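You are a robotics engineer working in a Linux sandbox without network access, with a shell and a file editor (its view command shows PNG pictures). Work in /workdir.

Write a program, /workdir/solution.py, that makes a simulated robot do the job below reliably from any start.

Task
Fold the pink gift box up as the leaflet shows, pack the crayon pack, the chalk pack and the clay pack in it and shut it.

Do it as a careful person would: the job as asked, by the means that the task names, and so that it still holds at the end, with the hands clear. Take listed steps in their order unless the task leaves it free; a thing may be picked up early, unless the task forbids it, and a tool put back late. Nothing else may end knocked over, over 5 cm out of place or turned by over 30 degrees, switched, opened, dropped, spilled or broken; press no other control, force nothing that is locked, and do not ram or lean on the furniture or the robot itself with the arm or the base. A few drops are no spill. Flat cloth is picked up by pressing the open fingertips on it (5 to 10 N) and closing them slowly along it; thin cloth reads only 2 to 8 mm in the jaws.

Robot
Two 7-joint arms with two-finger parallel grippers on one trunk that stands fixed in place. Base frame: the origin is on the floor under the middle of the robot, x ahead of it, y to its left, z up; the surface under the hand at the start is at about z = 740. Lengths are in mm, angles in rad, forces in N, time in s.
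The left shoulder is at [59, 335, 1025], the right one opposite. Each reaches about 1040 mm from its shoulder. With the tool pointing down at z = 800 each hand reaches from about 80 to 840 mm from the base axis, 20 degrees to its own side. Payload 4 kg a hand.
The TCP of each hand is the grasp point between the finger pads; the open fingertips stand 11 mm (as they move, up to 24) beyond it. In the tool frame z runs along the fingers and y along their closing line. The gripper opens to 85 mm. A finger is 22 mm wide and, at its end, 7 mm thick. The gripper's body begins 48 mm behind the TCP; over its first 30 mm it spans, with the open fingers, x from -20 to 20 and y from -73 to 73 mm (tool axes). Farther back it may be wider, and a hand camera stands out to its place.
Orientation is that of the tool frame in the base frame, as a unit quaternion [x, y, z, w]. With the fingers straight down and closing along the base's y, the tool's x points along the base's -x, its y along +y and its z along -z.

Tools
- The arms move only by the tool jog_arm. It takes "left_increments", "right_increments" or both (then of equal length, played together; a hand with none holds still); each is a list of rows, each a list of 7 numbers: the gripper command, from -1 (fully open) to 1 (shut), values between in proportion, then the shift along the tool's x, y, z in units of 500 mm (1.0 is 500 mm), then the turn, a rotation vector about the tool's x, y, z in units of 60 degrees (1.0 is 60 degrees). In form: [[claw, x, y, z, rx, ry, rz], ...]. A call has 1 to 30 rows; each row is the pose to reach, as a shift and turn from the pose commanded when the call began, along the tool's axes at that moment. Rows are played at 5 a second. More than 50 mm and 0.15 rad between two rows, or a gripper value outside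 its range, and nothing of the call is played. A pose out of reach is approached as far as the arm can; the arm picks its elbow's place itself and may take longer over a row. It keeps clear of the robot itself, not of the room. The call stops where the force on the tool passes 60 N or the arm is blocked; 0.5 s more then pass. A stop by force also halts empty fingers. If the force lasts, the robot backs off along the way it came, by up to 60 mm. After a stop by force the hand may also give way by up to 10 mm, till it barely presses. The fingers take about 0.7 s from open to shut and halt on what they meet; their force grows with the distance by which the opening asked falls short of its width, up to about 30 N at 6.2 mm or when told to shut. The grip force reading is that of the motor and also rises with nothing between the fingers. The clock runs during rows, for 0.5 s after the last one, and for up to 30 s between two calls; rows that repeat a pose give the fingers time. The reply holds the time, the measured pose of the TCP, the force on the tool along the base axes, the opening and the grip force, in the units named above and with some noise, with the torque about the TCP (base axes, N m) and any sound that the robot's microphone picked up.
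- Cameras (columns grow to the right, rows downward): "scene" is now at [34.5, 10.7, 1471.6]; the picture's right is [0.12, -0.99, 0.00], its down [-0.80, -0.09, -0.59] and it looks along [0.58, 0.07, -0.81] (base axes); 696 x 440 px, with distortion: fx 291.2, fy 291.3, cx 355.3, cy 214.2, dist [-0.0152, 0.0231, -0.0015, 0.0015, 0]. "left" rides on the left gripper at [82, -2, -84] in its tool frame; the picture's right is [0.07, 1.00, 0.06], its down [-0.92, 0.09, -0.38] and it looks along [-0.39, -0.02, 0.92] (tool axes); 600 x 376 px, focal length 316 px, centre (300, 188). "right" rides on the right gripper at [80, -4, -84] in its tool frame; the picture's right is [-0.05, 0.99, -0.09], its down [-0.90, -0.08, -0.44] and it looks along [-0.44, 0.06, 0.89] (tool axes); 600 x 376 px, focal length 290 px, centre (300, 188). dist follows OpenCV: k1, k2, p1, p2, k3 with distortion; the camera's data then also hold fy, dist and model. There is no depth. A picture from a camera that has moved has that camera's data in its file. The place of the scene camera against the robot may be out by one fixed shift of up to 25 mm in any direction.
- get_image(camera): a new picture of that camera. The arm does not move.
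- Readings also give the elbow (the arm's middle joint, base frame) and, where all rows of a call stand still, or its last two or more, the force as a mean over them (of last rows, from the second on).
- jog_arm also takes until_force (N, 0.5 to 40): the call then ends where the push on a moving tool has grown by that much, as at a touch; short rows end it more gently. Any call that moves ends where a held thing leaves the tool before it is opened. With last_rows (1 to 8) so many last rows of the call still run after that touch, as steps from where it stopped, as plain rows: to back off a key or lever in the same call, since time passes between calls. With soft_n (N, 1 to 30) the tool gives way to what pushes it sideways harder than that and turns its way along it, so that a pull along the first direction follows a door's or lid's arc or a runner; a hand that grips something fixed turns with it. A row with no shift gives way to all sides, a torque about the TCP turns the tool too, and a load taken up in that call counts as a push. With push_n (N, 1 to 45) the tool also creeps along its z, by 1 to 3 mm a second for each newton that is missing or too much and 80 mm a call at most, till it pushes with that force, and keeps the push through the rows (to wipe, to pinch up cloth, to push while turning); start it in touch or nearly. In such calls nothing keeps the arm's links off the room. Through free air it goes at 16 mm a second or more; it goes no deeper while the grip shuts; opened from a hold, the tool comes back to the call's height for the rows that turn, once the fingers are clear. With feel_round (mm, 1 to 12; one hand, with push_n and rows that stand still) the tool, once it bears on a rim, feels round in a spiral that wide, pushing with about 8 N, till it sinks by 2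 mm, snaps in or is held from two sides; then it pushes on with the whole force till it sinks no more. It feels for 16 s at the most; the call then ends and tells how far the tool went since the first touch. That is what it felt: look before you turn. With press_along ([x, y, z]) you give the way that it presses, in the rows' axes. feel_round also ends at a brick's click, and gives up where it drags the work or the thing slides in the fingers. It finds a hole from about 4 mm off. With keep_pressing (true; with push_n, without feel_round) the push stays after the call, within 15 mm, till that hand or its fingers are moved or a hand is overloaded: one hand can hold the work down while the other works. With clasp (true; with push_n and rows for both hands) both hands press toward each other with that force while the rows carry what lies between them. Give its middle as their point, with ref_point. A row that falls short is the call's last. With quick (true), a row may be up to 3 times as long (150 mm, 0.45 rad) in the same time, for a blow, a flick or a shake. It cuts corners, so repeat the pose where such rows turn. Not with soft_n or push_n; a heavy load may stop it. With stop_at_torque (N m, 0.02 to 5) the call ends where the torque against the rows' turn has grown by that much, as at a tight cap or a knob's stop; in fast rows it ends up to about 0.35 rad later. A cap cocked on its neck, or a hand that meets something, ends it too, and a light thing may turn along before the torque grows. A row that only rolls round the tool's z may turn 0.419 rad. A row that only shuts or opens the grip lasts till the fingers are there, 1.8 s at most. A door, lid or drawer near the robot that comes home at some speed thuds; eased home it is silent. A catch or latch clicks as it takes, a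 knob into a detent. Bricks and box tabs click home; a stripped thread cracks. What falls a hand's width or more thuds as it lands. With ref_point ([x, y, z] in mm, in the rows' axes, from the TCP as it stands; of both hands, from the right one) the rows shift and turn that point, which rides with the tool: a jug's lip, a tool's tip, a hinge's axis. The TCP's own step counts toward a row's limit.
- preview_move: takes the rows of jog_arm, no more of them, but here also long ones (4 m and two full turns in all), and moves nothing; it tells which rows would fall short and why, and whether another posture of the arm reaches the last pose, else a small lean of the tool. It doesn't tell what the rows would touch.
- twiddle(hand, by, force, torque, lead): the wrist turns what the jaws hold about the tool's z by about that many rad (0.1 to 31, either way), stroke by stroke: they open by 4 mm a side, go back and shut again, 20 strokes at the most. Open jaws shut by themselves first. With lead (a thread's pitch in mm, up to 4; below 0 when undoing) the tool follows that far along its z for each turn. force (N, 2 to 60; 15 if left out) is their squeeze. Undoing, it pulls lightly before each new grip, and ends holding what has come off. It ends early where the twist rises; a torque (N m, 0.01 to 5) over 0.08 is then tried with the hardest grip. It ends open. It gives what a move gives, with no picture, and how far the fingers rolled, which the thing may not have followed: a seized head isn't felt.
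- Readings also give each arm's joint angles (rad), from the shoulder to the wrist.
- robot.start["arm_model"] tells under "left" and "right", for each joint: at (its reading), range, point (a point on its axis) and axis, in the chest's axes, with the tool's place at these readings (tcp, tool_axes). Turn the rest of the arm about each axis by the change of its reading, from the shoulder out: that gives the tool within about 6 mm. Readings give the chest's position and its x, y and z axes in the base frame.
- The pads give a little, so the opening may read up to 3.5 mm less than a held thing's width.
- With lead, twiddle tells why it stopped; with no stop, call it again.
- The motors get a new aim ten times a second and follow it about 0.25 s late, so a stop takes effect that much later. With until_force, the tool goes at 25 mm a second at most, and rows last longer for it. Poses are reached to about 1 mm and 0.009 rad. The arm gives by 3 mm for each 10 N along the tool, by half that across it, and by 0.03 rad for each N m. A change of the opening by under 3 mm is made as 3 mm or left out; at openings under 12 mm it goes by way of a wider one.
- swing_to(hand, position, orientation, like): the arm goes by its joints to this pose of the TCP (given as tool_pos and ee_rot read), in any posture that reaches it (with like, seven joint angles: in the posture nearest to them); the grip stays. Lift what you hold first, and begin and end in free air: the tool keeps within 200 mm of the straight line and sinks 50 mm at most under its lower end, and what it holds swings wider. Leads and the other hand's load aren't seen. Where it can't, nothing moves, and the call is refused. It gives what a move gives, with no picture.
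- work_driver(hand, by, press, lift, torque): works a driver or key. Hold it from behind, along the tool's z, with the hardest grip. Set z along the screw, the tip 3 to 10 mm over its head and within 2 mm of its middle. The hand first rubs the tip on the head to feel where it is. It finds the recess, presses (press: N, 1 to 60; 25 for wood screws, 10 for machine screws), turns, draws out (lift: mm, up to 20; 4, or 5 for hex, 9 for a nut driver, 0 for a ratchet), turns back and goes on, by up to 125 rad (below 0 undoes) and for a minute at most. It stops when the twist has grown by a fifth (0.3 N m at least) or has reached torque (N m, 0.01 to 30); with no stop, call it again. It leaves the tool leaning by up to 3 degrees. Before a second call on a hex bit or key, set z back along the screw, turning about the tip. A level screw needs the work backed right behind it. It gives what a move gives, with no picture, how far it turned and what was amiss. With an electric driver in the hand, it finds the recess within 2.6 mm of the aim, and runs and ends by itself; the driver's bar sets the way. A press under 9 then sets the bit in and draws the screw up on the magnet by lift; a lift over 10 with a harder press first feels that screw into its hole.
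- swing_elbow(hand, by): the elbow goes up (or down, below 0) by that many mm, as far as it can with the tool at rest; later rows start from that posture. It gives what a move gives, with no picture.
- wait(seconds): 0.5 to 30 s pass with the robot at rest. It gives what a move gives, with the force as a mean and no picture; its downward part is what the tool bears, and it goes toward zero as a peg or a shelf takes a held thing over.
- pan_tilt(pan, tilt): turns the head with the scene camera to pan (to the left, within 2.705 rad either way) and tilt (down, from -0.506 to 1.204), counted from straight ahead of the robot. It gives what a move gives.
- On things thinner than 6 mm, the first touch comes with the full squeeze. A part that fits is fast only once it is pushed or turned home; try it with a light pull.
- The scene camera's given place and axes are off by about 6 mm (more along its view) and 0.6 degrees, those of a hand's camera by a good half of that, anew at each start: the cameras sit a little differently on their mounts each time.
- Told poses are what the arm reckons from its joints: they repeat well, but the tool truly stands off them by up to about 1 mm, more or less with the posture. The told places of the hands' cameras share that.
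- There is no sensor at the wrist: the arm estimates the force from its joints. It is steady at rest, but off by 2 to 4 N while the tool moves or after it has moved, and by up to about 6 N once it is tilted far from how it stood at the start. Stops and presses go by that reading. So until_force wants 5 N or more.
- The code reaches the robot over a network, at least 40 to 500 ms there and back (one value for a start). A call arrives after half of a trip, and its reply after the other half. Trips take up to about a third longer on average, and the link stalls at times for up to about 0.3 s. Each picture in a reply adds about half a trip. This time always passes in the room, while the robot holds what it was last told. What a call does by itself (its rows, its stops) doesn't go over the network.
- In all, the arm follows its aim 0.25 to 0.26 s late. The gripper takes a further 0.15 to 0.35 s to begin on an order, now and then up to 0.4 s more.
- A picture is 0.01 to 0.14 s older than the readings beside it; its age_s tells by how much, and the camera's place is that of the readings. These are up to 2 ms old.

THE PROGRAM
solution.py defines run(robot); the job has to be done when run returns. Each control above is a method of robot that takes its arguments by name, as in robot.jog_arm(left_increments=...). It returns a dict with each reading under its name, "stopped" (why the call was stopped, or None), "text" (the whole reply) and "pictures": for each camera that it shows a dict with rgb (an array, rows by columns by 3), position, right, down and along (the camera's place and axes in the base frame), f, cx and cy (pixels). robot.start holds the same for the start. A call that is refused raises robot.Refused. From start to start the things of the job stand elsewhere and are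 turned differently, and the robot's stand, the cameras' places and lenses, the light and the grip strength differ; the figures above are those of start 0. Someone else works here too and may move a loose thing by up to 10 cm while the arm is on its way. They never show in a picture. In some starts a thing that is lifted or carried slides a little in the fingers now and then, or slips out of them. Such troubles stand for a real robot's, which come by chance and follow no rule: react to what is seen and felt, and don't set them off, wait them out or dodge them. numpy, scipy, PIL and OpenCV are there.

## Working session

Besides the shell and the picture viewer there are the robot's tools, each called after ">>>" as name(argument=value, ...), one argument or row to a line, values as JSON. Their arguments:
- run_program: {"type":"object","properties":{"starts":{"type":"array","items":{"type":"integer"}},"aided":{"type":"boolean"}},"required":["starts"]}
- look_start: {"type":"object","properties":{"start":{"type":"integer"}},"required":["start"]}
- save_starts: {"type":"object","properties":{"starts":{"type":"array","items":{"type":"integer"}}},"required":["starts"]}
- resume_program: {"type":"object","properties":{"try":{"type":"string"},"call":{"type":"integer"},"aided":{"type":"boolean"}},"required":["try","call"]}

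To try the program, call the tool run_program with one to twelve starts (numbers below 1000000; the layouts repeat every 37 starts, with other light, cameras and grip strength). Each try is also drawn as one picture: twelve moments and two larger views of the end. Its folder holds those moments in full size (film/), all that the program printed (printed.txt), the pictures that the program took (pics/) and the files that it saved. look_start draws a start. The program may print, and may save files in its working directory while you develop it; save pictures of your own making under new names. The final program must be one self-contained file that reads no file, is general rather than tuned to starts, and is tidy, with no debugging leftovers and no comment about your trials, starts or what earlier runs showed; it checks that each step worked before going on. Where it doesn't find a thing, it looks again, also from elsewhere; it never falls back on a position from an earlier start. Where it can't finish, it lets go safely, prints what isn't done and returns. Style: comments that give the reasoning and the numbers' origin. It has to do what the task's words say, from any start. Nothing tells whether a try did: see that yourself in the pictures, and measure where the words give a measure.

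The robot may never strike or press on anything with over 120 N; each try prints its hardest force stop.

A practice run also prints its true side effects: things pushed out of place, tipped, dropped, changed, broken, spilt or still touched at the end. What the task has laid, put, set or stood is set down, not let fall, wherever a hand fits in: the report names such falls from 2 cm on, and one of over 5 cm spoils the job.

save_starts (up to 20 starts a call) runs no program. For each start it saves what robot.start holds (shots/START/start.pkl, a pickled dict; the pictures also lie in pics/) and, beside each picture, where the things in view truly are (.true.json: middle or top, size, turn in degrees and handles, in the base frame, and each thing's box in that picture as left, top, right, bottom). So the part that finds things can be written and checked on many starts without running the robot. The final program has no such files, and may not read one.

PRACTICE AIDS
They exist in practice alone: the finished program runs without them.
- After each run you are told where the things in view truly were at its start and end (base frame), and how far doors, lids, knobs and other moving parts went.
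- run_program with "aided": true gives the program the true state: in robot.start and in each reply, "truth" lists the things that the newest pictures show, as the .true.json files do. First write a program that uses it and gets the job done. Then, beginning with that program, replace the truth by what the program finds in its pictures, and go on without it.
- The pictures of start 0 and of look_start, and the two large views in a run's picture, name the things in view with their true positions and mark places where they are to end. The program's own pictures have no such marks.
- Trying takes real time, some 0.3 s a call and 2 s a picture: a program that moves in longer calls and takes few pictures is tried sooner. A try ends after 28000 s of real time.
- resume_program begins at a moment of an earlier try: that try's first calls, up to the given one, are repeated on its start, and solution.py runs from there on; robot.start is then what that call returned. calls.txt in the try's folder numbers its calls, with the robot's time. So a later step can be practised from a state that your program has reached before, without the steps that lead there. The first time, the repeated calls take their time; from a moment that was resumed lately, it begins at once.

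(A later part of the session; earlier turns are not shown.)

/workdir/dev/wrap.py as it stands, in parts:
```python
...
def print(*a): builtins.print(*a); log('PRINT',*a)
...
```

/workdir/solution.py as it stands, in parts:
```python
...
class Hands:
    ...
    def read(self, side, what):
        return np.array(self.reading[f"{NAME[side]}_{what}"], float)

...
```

```bash
cd /workdir && sed -n 1,60p solution.py; grep -n "^def run" -A60 solution.py
```

```text
"""Fold the pink gift box up, pack the crayon, chalk and clay packs and shut it.

The box is a one-piece mailer of 3 mm card. The leaflet's order is: front and back
wall up, ears in, side walls up and rolled over the ears till their tabs sit in the
slots, wings and tuck flap in, lid down. The packs go in once the walls are locked,
since folded wings would bar the way. One hand always holds the box while the other
one works, and pictures or touch confirm each step before the next begins.

Box frame: the origin lies on the table under the middle of the box's floor, u points
to the lid, v to the left and w up. Lengths are in mm and angles in degrees. A side
is +1 (left) or -1 (right) and names a hand as well as a side of the box.

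A crease keeps about half of the angle it was bent to, and 0.6 of it after 10 s. So
whatever has to stand at 90 degrees by itself is bent to 145..160 and held there.
"""
from collections import namedtuple
from itertools import product
import re

import cv2
import numpy as np
from scipy import ndimage
from scipy.spatial.transform import Rotation

LEFT, RIGHT = 1, -1
SIDES = (LEFT, RIGHT)
NAME = {LEFT: "left", RIGHT: "right"}
UP = np.array([0.0, 0.0, 1.0])

# The blank's measures, taken from pictures of it. Creases lie in the card's middle.
CARD = 3.0
MID = CARD / 2
FLOOR_U, FLOOR_V = 56.6, 93.3   # half the floor, crease to crease
WALL = 58.0                     # floor crease to a wall's top
EAR_V = 90.0                    # crease between a wall and its ear
FLAP = 119.0                    # floor crease to the end of a side flap
LID, LID_V = 107.9, 81.5        # the lid's length and half its width
RIM = 61.0                      # height of a rolled side wall
TRIES = 4                       # for each step
SETTLE = 10.0                   # s; a held crease takes no more set after this

# The fingers: half their width, and the thickness of the tip and of the part that
# begins 6 mm behind it.
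FINGER, TIP, BACKING = 11.0, 6.5, 13.0
FINGER_ROOM = BACKING + 9       # beside a pack: the finger, 6 mm of play and 3 mm of error
GRIP_DEPTH = 11.0               # how far the fingertips reach below a pack's top

Pose = namedtuple("Pose", "tcp axes opening")


class Trouble(Exception):
    """A step did not work out."""


def sin(angle):
    return np.sin(np.radians(angle))


def cos(angle):
    return np.cos(np.radians(angle))
1614:def run(robot):
1615-    job = Job(robot)
1616-    steps = [("lay the flat box out", job.lay_out),
1617-             ("fold the front wall", job.fold_front_wall),
1618-             ("fold the back wall", job.fold_back_wall),
1619-             *((f"fold the {NAME[side]} {wall} ear", job.fold_ear, side, wall)
1620-               for side in (RIGHT, LEFT) for wall in ("front", "back")),
1621-             ("set the back wall upright", job.right_back_wall),
1622-             *((f"roll the {NAME[side]} wall", job.roll_side, side) for side in SIDES),
1623-             *((f"put the {count} pack in", job.put_pack_in, side)
1624-               for count, side in (("first", RIGHT), ("second", LEFT), ("third", 0))),
1625-             ("draw the packs together", job.draw_packs_together),
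1626-             *((f"fold the {NAME[side]} wing", job.fold_wing, side) for side in SIDES),
1627-             ("fold the tuck flap", job.fold_tuck),
1628-             ("shut the lid", job.shut_lid)]
1629-    try:
1630-        while steps:
1631-            job.attempt(*steps[0][1:])
1632-            steps.pop(0)
1633-        print("The box is folded, packed and shut.")
1634-    except (Trouble, robot.Refused) as trouble:
1635-        print(f"Stopped: {trouble}. Not done: {', '.join(step[0] for step in steps)}.")
1636-    try:
1637-        job.clear_hands()
1638-    except (Trouble, robot.Refused) as trouble:
1639-        print(f"The hands are not clear: {trouble}.")
```

View /tmp/ends068.png

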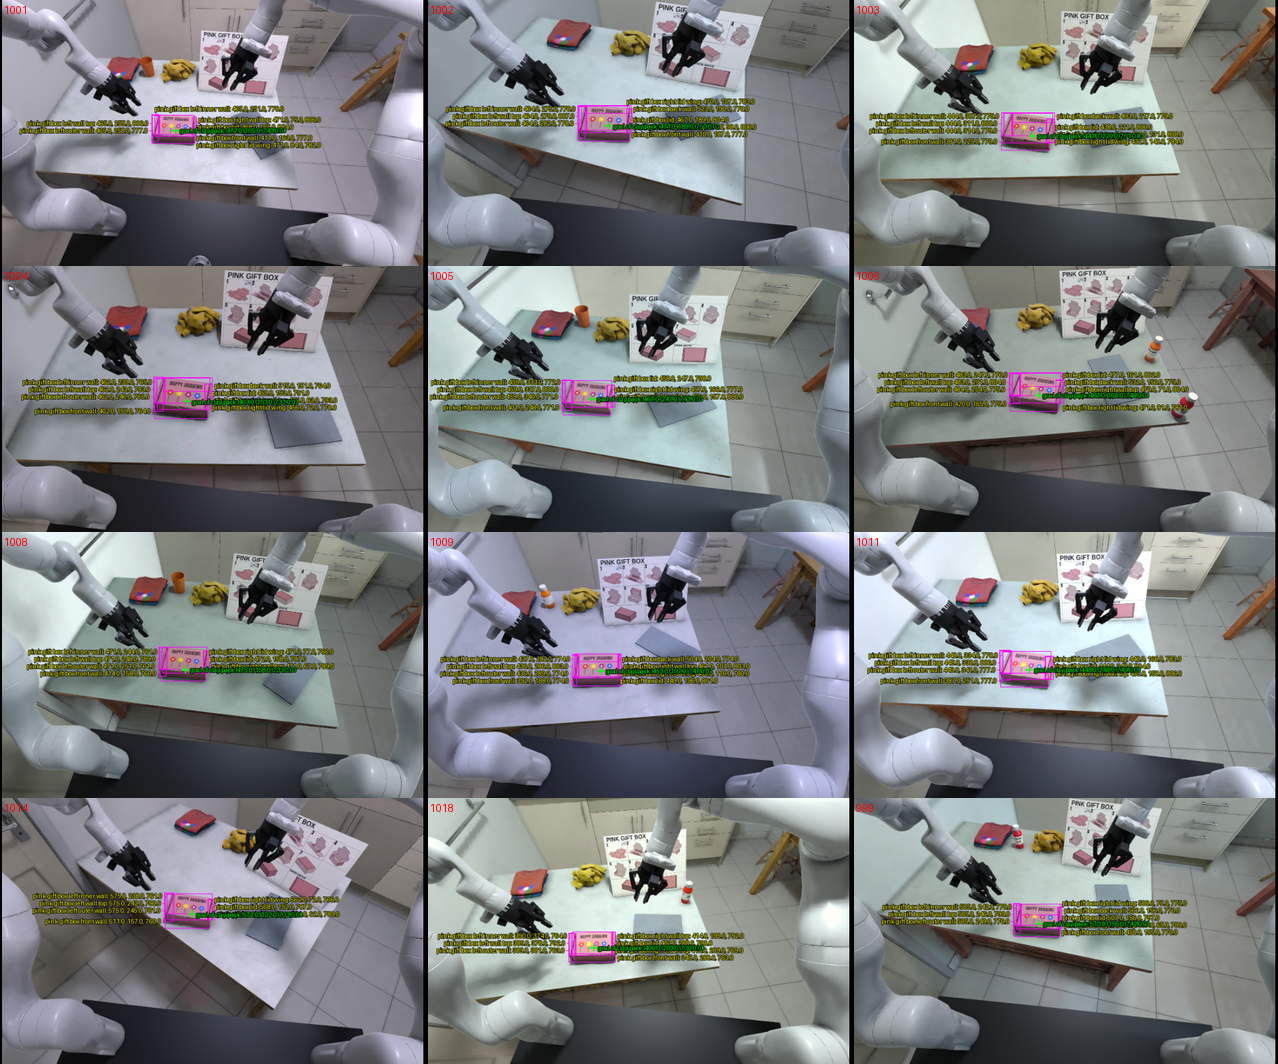

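```bash
cd /workdir && grep -n "def put_pack_in" -B2 -A95 solution.py; grep -n -i "slip" solution.py
```

```text
1480-                raise Trouble(f"the {pack.name} pack does not lie in its place")
1481-
1482:    def put_pack_in(self, side):
1483-        """The packs go side by side, lengthwise to the lid: right, left, then the middle (0).
1484-        They are taken in the task's order, but one that is hemmed in has to wait."""
1485-        self.hold(LEFT, self.by_rim)
1486-        waiting = [name for name in PACKS if name not in (pack.name for pack in self.packed.values())]
1487-        name = max(waiting, key=lambda n: min(self.room_beside(n).mean(), FINGER_ROOM))
1488-        # The left one goes in so far over that the fingers still fit between the two.
1489-        slot = {RIGHT: -14, LEFT: 27}[side] if side else (self.packed[RIGHT].width - self.packed[LEFT].width) / 2
1490-        for _ in range(5):
1491-            self.leave_box()
1492-            held = self.bring_pack(name, slot)
1493-            if held:
1494-                break
1495-        else:
1496-            raise Trouble(f"the {name} pack cannot be picked up")
1497-        (height, back), pack = held, self.packs[name]
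1498-        # A lean of 8 degrees keeps the gripper off the left wall. In the middle the fingers
1499-        # do not fit in between the other two packs, and stop some 12 mm short.
1500-        lean = max(4 + 4 * side, self.lean_to_reach(slot))
1501-        slant = pack.width / 2 * sin(lean)
1502-        if side:
1503-            w = CARD + height - GRIP_DEPTH + slant
1504-        else:
1505-            w = max(self.top_of(self.packed[s])[2] - s * slant for s in SIDES) - FINGER * sin(back)
1506-        down = self.in_box((4, slot, w + 0.5), back, pack.width, lean=lean)
1507-        down = down._replace(opening=self.hands.aim[RIGHT].opening)
1508-        self.drive(RIGHT, [shifted(down, 50 * UP), down], step=10)
1509-        if self.box.from_base(self.hands.pose(RIGHT).tcp)[2] > down.tcp[2] + 12:
1510-            raise Trouble(f"the {name} pack does not get down into the box")
1511-        self.drive(RIGHT, [*jaws(down, pack.width + 6), shifted(down, 35 * UP)._replace(opening=pack.width + 6)])
1512-        if side:
1513-            slot = self.push_pack_aside(side, slot, pack.width, back)
1514-        self.packs[name] = pack._replace(centre=self.box.to_base((4, slot, CARD + height / 2)))
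1515-        self.check_packs([self.packs[name]])
1516-        self.packed[side] = self.packs.pop(name)
1517-
1518-    def draw_packs_together(self):
1519-        """Slide the side packs under the fingertips up to the middle one, since a wing that
1520-        leans inward would land on a pack that lies near the wall."""
1521-        self.hold(LEFT, self.by_rim)
1522-        middle = self.top_of(self.packed[0])[1]
1523-        for side in SIDES:
1524-            _, v, w = self.top_of(self.packed[side])
1525-            touch = self.in_box((0, v - side * 8, w), -6, spot=(-FINGER, -TIP, 0), lean=6 + 4 * side)
1526-            self.drive(RIGHT, [shifted(touch, 55 * UP)] * 4)
1527-            self.press(RIGHT, touch, 7)
1528-            goal = middle + side * (self.packed[0].width + self.packed[side].width) / 2
1529-            self.drive(RIGHT, [shifted(self.aim(RIGHT), (0, goal - v, 0))] * 3, step=3)
1530-            self.drive(RIGHT, [shifted(self.aim(RIGHT), 55 * UP)])
1531-            self.packed[side] = self.packed[side]._replace(centre=self.box.to_base((4, goal, (w + CARD) / 2)))
1532-        self.check_packs(self.packed.values())
1533-        self.leave_box()
1534-
1535-    # -------- the lid
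1536-
1537-    def fold_wing(self, side):
1538-        self.hold(-side, self.by_tuck)
1539-        self.push_round(side, BACK, LID_V, 125, 0, 160)
1540-        self.check(side, {("wing", side): (85, 115)})
1541-
1542-    def fold_tuck(self):
1543-        """Bent only so far, the tuck springs against the front wall and keeps the lid shut."""
1544-        self.hold(RIGHT, self.by_tuck)
1545-        self.by_rim(LEFT)
1546-        self.holds[LEFT] = self.by_rim
1547-        self.drive(RIGHT, [on_tuck(RIGHT, angle) for angle in sweep(0, 82)])
1548-        self.hands.wait(SETTLE / 2)
1549-        self.drive(RIGHT, [on_tuck(RIGHT, angle) for angle in sweep(82, 46)])
1550-        self.let_go(RIGHT)
1551-        self.check(RIGHT, {"lid": (-15, 15), "tuck": (30, 75)})
1552-
1553-    def lower_lid(self):
1554-        """The rear finger brings the lid down while the front one tucks the flap in, past
1555-        the front wall's top, which it meets at a lid angle of 65 degrees."""
1556-        def lowering(lid):
1557-            return on_lid(lid, 22 + lid / 4.5, 85, 0.45 * max(0, lid - 26))
1558-
1559-        first = np.clip(self.box.folds["lid"] - 5, 0, 50)
1560-        path = [shifted(lowering(first), (14, -30, 75)), shifted(lowering(first), (14, 0, 0)),
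1561-                *map(lowering, sweep(first, 54))]
1562-        self.approach(RIGHT, path)
1563-        free = self.hands.lift_force(RIGHT)
1564-        self.box = self.box.folded({"lid": 54})
1565-        self.drive(RIGHT, path)
1566-        self.drive(RIGHT, [astride_lid(54, tuck) for tuck in (35, 35, 35, *sweep(35, 100))])
1567-        for tuck in (111, 120, 129):
1568-            self.drive(RIGHT, [astride_lid(lid, tuck) for lid in (52, 52, 52, 52, *sweep(52, 71, 2))])
1569-            if self.hands.lift_force(RIGHT) - free < 10:        # a flap that lands on the wall gives 18 N
1570-                return
1571-        raise Trouble("the tuck flap does not go in behind the front wall")
1572-
1573-    def shut_lid(self):
1574-        self.hold(LEFT, self.by_rim)
1575-        if self.box.folds["lid"] > 15:
1576-            self.check(RIGHT, {"lid": (-15, 96)}, given={"tuck": 90})
1577-        self.lower_lid()
1174:            raise Trouble("the front wall slipped out of the jaws")
1398:        or None if it was moved in the meantime or has slipped out."""
```

```bash
cd /workdir && sed -n 1392,1462p solution.py; for d in runs/068*; do echo -n "${d##*start}: "; awk '{c=$4; if(c=="jog_arm")printf "j"; else if(c=="get_image")printf "I"; else if(c=="wait")printf "w"; else if(c=="swing_to")printf "S"; else printf "p"}' $d/calls.txt | python3 -c "
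import sys,re
s=sys.stdin.read()
print(re.sub(r'j+',lambda m:str(len(m.group())),s))"; done
```

```text
                handicaps.append(abs(left) / 5 - back / 100)
        paths = [[*there, pick, *carry] for *_, there, pick, carry in plans]
        return plans[self.hands.easiest(RIGHT, paths, handicaps, self.obstacles())]

    def bring_pack(self, name, slot):
        """Pick a pack up and hold it over its slot. Gives its height and the hand's lean,
        or None if it was moved in the meantime or has slipped out."""
        self.packs[name] = self.look_for_pack(name)
        yaw, back, left, there, _, carry = self.plan_pick(self.packs[name], slot)

        def still_there(w, most):
            """Look from above, for a pack whose middle is w over the table."""
            view, before = self.hand_view(RIGHT), self.packs[name].centre[:2]
            seen = {n: find_pack(view, n, (*before, self.table + w), 140, 0.5 if n == name else 0.25, self.grey)
                    for n in self.packs}        # the others count only if they are in full view
            self.packs.update({n: pack for n, pack in seen.items() if pack})
            now = seen[name]
            return now and np.linalg.norm(now.centre[:2] - before) < most and abs(wrap(now.yaw - yaw, 180)) < 15

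        def at(w, opening, spot=(0, 0, 0)):
            frame = Box((*self.packs[name].centre[:2], self.table), yaw + wrap(self.packs[name].yaw - yaw, 180))
            return frame.pose_to_base(hand_at(w * UP, back, left, 180, opening, spot))

        self.hands.move({RIGHT: there})
        self.hands.take_up_slack(RIGHT)
        usual = PACKS[name][0][2]
        if not still_there(BOARD + usual / 2, 25):
            return None
        room, across = self.room_beside(name), turn(UP, self.packs[name].yaw)[:, 1]
        if self.packs[name].width < 31:
            # It stands on its side. Push it over, above the height of those that lie flat.
            way, high = across * (1 if room[0] > room[1] else -1), at(BOARD + 28, 0)
            self.hands.move({RIGHT: [shifted(high, ahead * way + up * UP) for ahead, up in (
                (-40, 60), (-40, 0), (10, 0), (10, 60))]}, step=8)
            return None
        # A touch gives the pack's top, and with that its place free of parallax.
        touch = at(BOARD + usual + 2, 0, (-FINGER, np.sign(left) * TIP, 0))
        touched = self.hands.press({RIGHT: touch}, 9)
        top = BOARD + usual + 2 + self.hands.pose(RIGHT).tcp[2] - touch.tcp[2]
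        height = top - BOARD * (top > usual + BOARD / 2)
        touched = touched and height > usual - 6
        if touched and self.near_box(touch.tcp) and touches(at(top - GRIP_DEPTH, 56), self.obstacles()):
            # It has fallen too near a side wall for the open jaws, so draw it off the wall.
            v = self.tip(RIGHT)[1]
            by = 27 * np.sign(v) - v if abs(v) < EAR_V else -40
            self.drive(RIGHT, [shifted(self.aim(RIGHT), (0, by, 0))] * 3, step=5)
        elif touched and min(room) < FINGER_ROOM:
            # A finger would come down on its neighbour, so draw it away from that.
            most = FINGER_ROOM + 7 - min(room)
            away = across * np.clip((room[0] - room[1]) / 2, -most, most)
            self.hands.move({RIGHT: [shifted(self.hands.aim[RIGHT], away)] * 3}, step=4)
            self.packs[name] = self.packs[name]._replace(centre=self.packs[name].centre + away)
        self.hands.move({RIGHT: [shifted(self.hands.aim[RIGHT], 45 * UP), *[there[-1]] * 3]})
        if not touched or not still_there(top - height / 2, 8):
            return None
        pack = self.packs[name]
        self.hands.move({RIGHT: [at(top + 15, pack.width + 12)]})
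        self.hands.move({RIGHT: [at(top - GRIP_DEPTH, pack.width + 12)]}, step=8)
        # The cartons are light, so the jaws are only asked a few mm under their width.
        for asked in pack.width - np.array([3, 7, 11]):
            self.hands.move({RIGHT: jaws(at(top - GRIP_DEPTH, pack.width), asked)})
            width = self.hands.opening(RIGHT)
            if width > asked + 1.5:
                break
        self.hands.move({RIGHT: [pose._replace(opening=asked) for pose in carry]}, carrying=True)
        self.packs[name] = pack._replace(centre=np.r_[self.hands.pose(RIGHT).tcp[:2], pack.centre[2]], width=width)
        return (height, back) if self.hands.carries(RIGHT) else None

    def push_pack_aside(self, side, slot, width, back):
        """The open jaws are too wide to go near a side wall, so shut fingers push the pack
        there. It stops 5 mm short of where the lid's wing comes down. Gives its new v."""
1001: SSpwII5I7I1II1II1II6I9w2w8I3w2I2w2I3w2I6w2I3w2I3I9w10I12w10I7I1I4I10I2I1I3I10I2I1I5I8I13I7w2I6w2I9w3I6w2I4
1002: SSpwII5I1II1II1II6I9w2w8I3w2I2w2I3w2I5w2I3w2I3I9w9I12w11I7I1I4I10I2I1I4I10I2I1I4I8I14I7w2I6w2I10w3I6w2I4
1003: SSpwII5I1II1II1II6I9w2w8I3w2I2w2I3w2I5w2I3w2I3I9w12I12w10I8I1I4I10I2I1I5I10I2I1I4I8I13I7w2I6w2I10w3I6w2I4
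1004: SSpwII8I6I1II1II1II6I9w2w8I3w2I2w2I3w2I5w2I3w2I3I9w9I12w10I8I1I5I10I2I1I4I10I2I1I3I8I13I7w2I6w2I9w3I6w2I4
1005: SSpwII6I1II1II1II5I9w2w8I3w2I2w2I3w2I5w2I3w2I3I9w10I12w11I7I1I4I10I2I1I4I10I2I1I5I8I13I7w2I6w2I9w3I6w2I4
1006: SSpwII5I1II1II1II6I9w2w8I3w2I2w2I3w2I5w2I3w2I3I9w10I12w12I7I1I4I10I2I1I5I10I2I1I5I8I11I7w2I6w2I9w3I6w2I4
1008: SSpwII9I6I1II1II1II6I9w2w8I3w2I2w2I3w2I6w2I3w2I3I9w9I12w11I7I1I4I10I2I1I5I10I2I1I5I8I13I7w2I6w2I10w3I6w2I4
1009: SSpwII5I1II1II1II6I9w2w7I3w2I2w2I3w2I6w2I3w2I3I9w9I12w11I8I1I4I10I2I1I5I2I1I5I10I2I1I5I8I13I7w2I6w2I10w3I6w2I4
1011: SSpwII5I1II1II1II4SSpwII6I1II1II1II6I9w2w7I3w2I2w2I3w2I6w2I3w2I3I9w10I12w11I7I1I5I10I2I1I5I7I1I5I10I2I1I5I8I12I7w2I6w2I9w3I7w2I4
1014: SSpwII10I1II1II1II7I9w2w8I3w2I2w2I3w2I5w2I3w2I3I9w9I12w11I8I1I4I10I2I1I4I10I2I1I4I8I16I7w2I6w2I10w3I6w2I4
1018: SSpwIIpwI1I9I6I6I6I1II1II1II5I9w2w7I3w2I2w2I3w2I5w2I3w2I3I9w9I12w12I7I1I6I10I2I1I6I10I2I1I5I8I12I7w2I6w2I9w3I6w2I4
999: SSpwII6I1II1II1II6I9w2w8I3w2I2w2I3w2I5w2I3w2I3I9w10I12w10I8I1I5I10I2I1I5I10I2I1I5I8I12I7w2I6w2I10w3I6w2I4
```

```bash
cd /workdir && ls runs/068_start1011/pics | grep png | tr '\n' ' '; echo; sed -n 186,232p runs/068_start1011/calls.txt | tr '\n' ';'; echo; ls runs/068_start1009/pics | grep png | tr '\n' ' '
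python3 - <<'E'
from PIL import Image, ImageDraw
import glob
def pics(d):
    calls=[l.split() for l in open(d+'/calls.txt')]
    ims=[c for c in calls if c[3]=='get_image']
    fs=sorted(glob.glob(d+'/pics/*.png'))
    fs=fs[len(fs)-len(ims):]
    return list(zip(ims,fs))
rows=[]
for s in (1011,1009):
    p=pics(f'/workdir/runs/068_start{s}')
    # last 8 pictures belong to third pack and later
    rows.append(p[-17:-11])
W,H=400,250
M=Image.new('RGB',(W*3,H*4))
for r,row in enumerate(rows):
    for i,(c,f) in enumerate(row):
        im=Image.open(f).convert('RGB').resize((W,H))
        ImageDraw.Draw(im).text((4,4),f"{(1011,1009)[r]} call {c[0]} t={c[1]} {f.split('/')[-1]}",fill=(255,0,0))
        M.paste(im,((i%3)*W,(r*2+i//3)*H))
M.save('/tmp/slip.png')
E
```

```text
000_left.png 000_right.png 000_scene.png 006_scene.png 007_left.png 015_left.png 018_left.png 019_right.png 022_left.png 023_right.png 025_left.png 027_right.png 039_scene.png 040_left.png 049_left.png 052_left.png 053_right.png 055_left.png 057_right.png 059_left.png 061_right.png 070_right.png 099_right.png 108_right.png 116_right.png 125_right.png 137_left.png 145_left.png 150_left.png 174_left.png 201_right.png 210_right.png 212_right.png 219_right.png 231_right.png 234_right.png 236_right.png 242_right.png 251_right.png 253_right.png 259_right.png 271_right.png 274_right.png 276_right.png 283_right.png 292_right.png 306_right.png 318_left.png 329_right.png 344_right.png 356_right.png 
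186 534.1 s jog_arm;187 538.8 s jog_arm;188 540.7 s jog_arm;189 541.2 s get_image;190 543.7 s jog_arm;191 546.3 s jog_arm;192 546.8 s get_image;193 550.9 s jog_arm;194 551.4 s get_image;195 553.5 s jog_arm;196 555.2 s jog_arm;197 556.4 s jog_arm;198 557.5 s jog_arm;199 559.5 s jog_arm;200 560.0 s get_image;201 562.1 s jog_arm;202 563.9 s jog_arm;203 565.6 s jog_arm;204 567.5 s jog_arm;205 569.9 s jog_arm;206 571.4 s jog_arm;207 574.4 s jog_arm;208 574.9 s get_image;209 579.0 s jog_arm;210 579.5 s get_image;211 581.6 s jog_arm;212 583.4 s jog_arm;213 584.5 s jog_arm;214 585.7 s jog_arm;215 587.8 s jog_arm;216 588.3 s get_image;217 590.0 s jog_arm;218 591.8 s jog_arm;219 594.2 s jog_arm;220 596.2 s jog_arm;221 600.4 s jog_arm;222 603.7 s jog_arm;223 606.0 s jog_arm;224 608.2 s jog_arm;225 612.5 s jog_arm;226 614.5 s jog_arm;227 615.0 s get_image;228 618.3 s jog_arm;229 620.9 s jog_arm;230 621.4 s get_image;231 626.3 s jog_arm;232 626.7 s get_image;
000_left.png 000_right.png 000_scene.png 007_scene.png 008_left.png 016_left.png 019_left.png 020_right.png 022_left.png 023_right.png 026_left.png 027_right.png 036_right.png 066_right.png 076_right.png 084_right.png 093_right.png 106_left.png 115_left.png 119_left.png 142_left.png 170_right.png 180_right.png 182_right.png 187_right.png 199_right.png 203_right.png 205_right.png 211_right.png 214_right.png 216_right.png 222_right.png 234_right.png 237_right.png 240_right.png 246_right.png 255_right.png 270_right.png 282_left.png 293_right.png 309_right.png 320_right.png 
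```

View /tmp/slip.png

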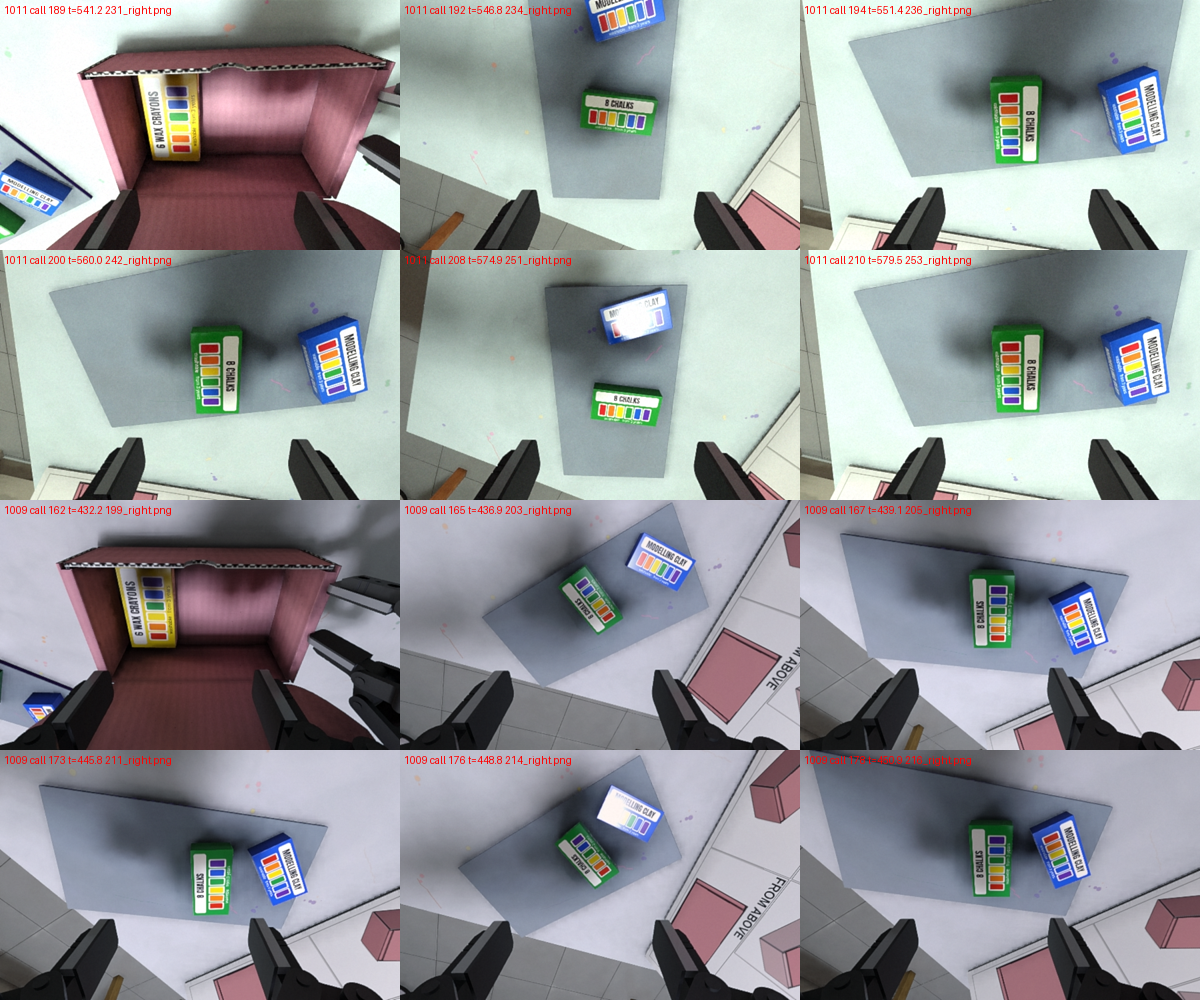

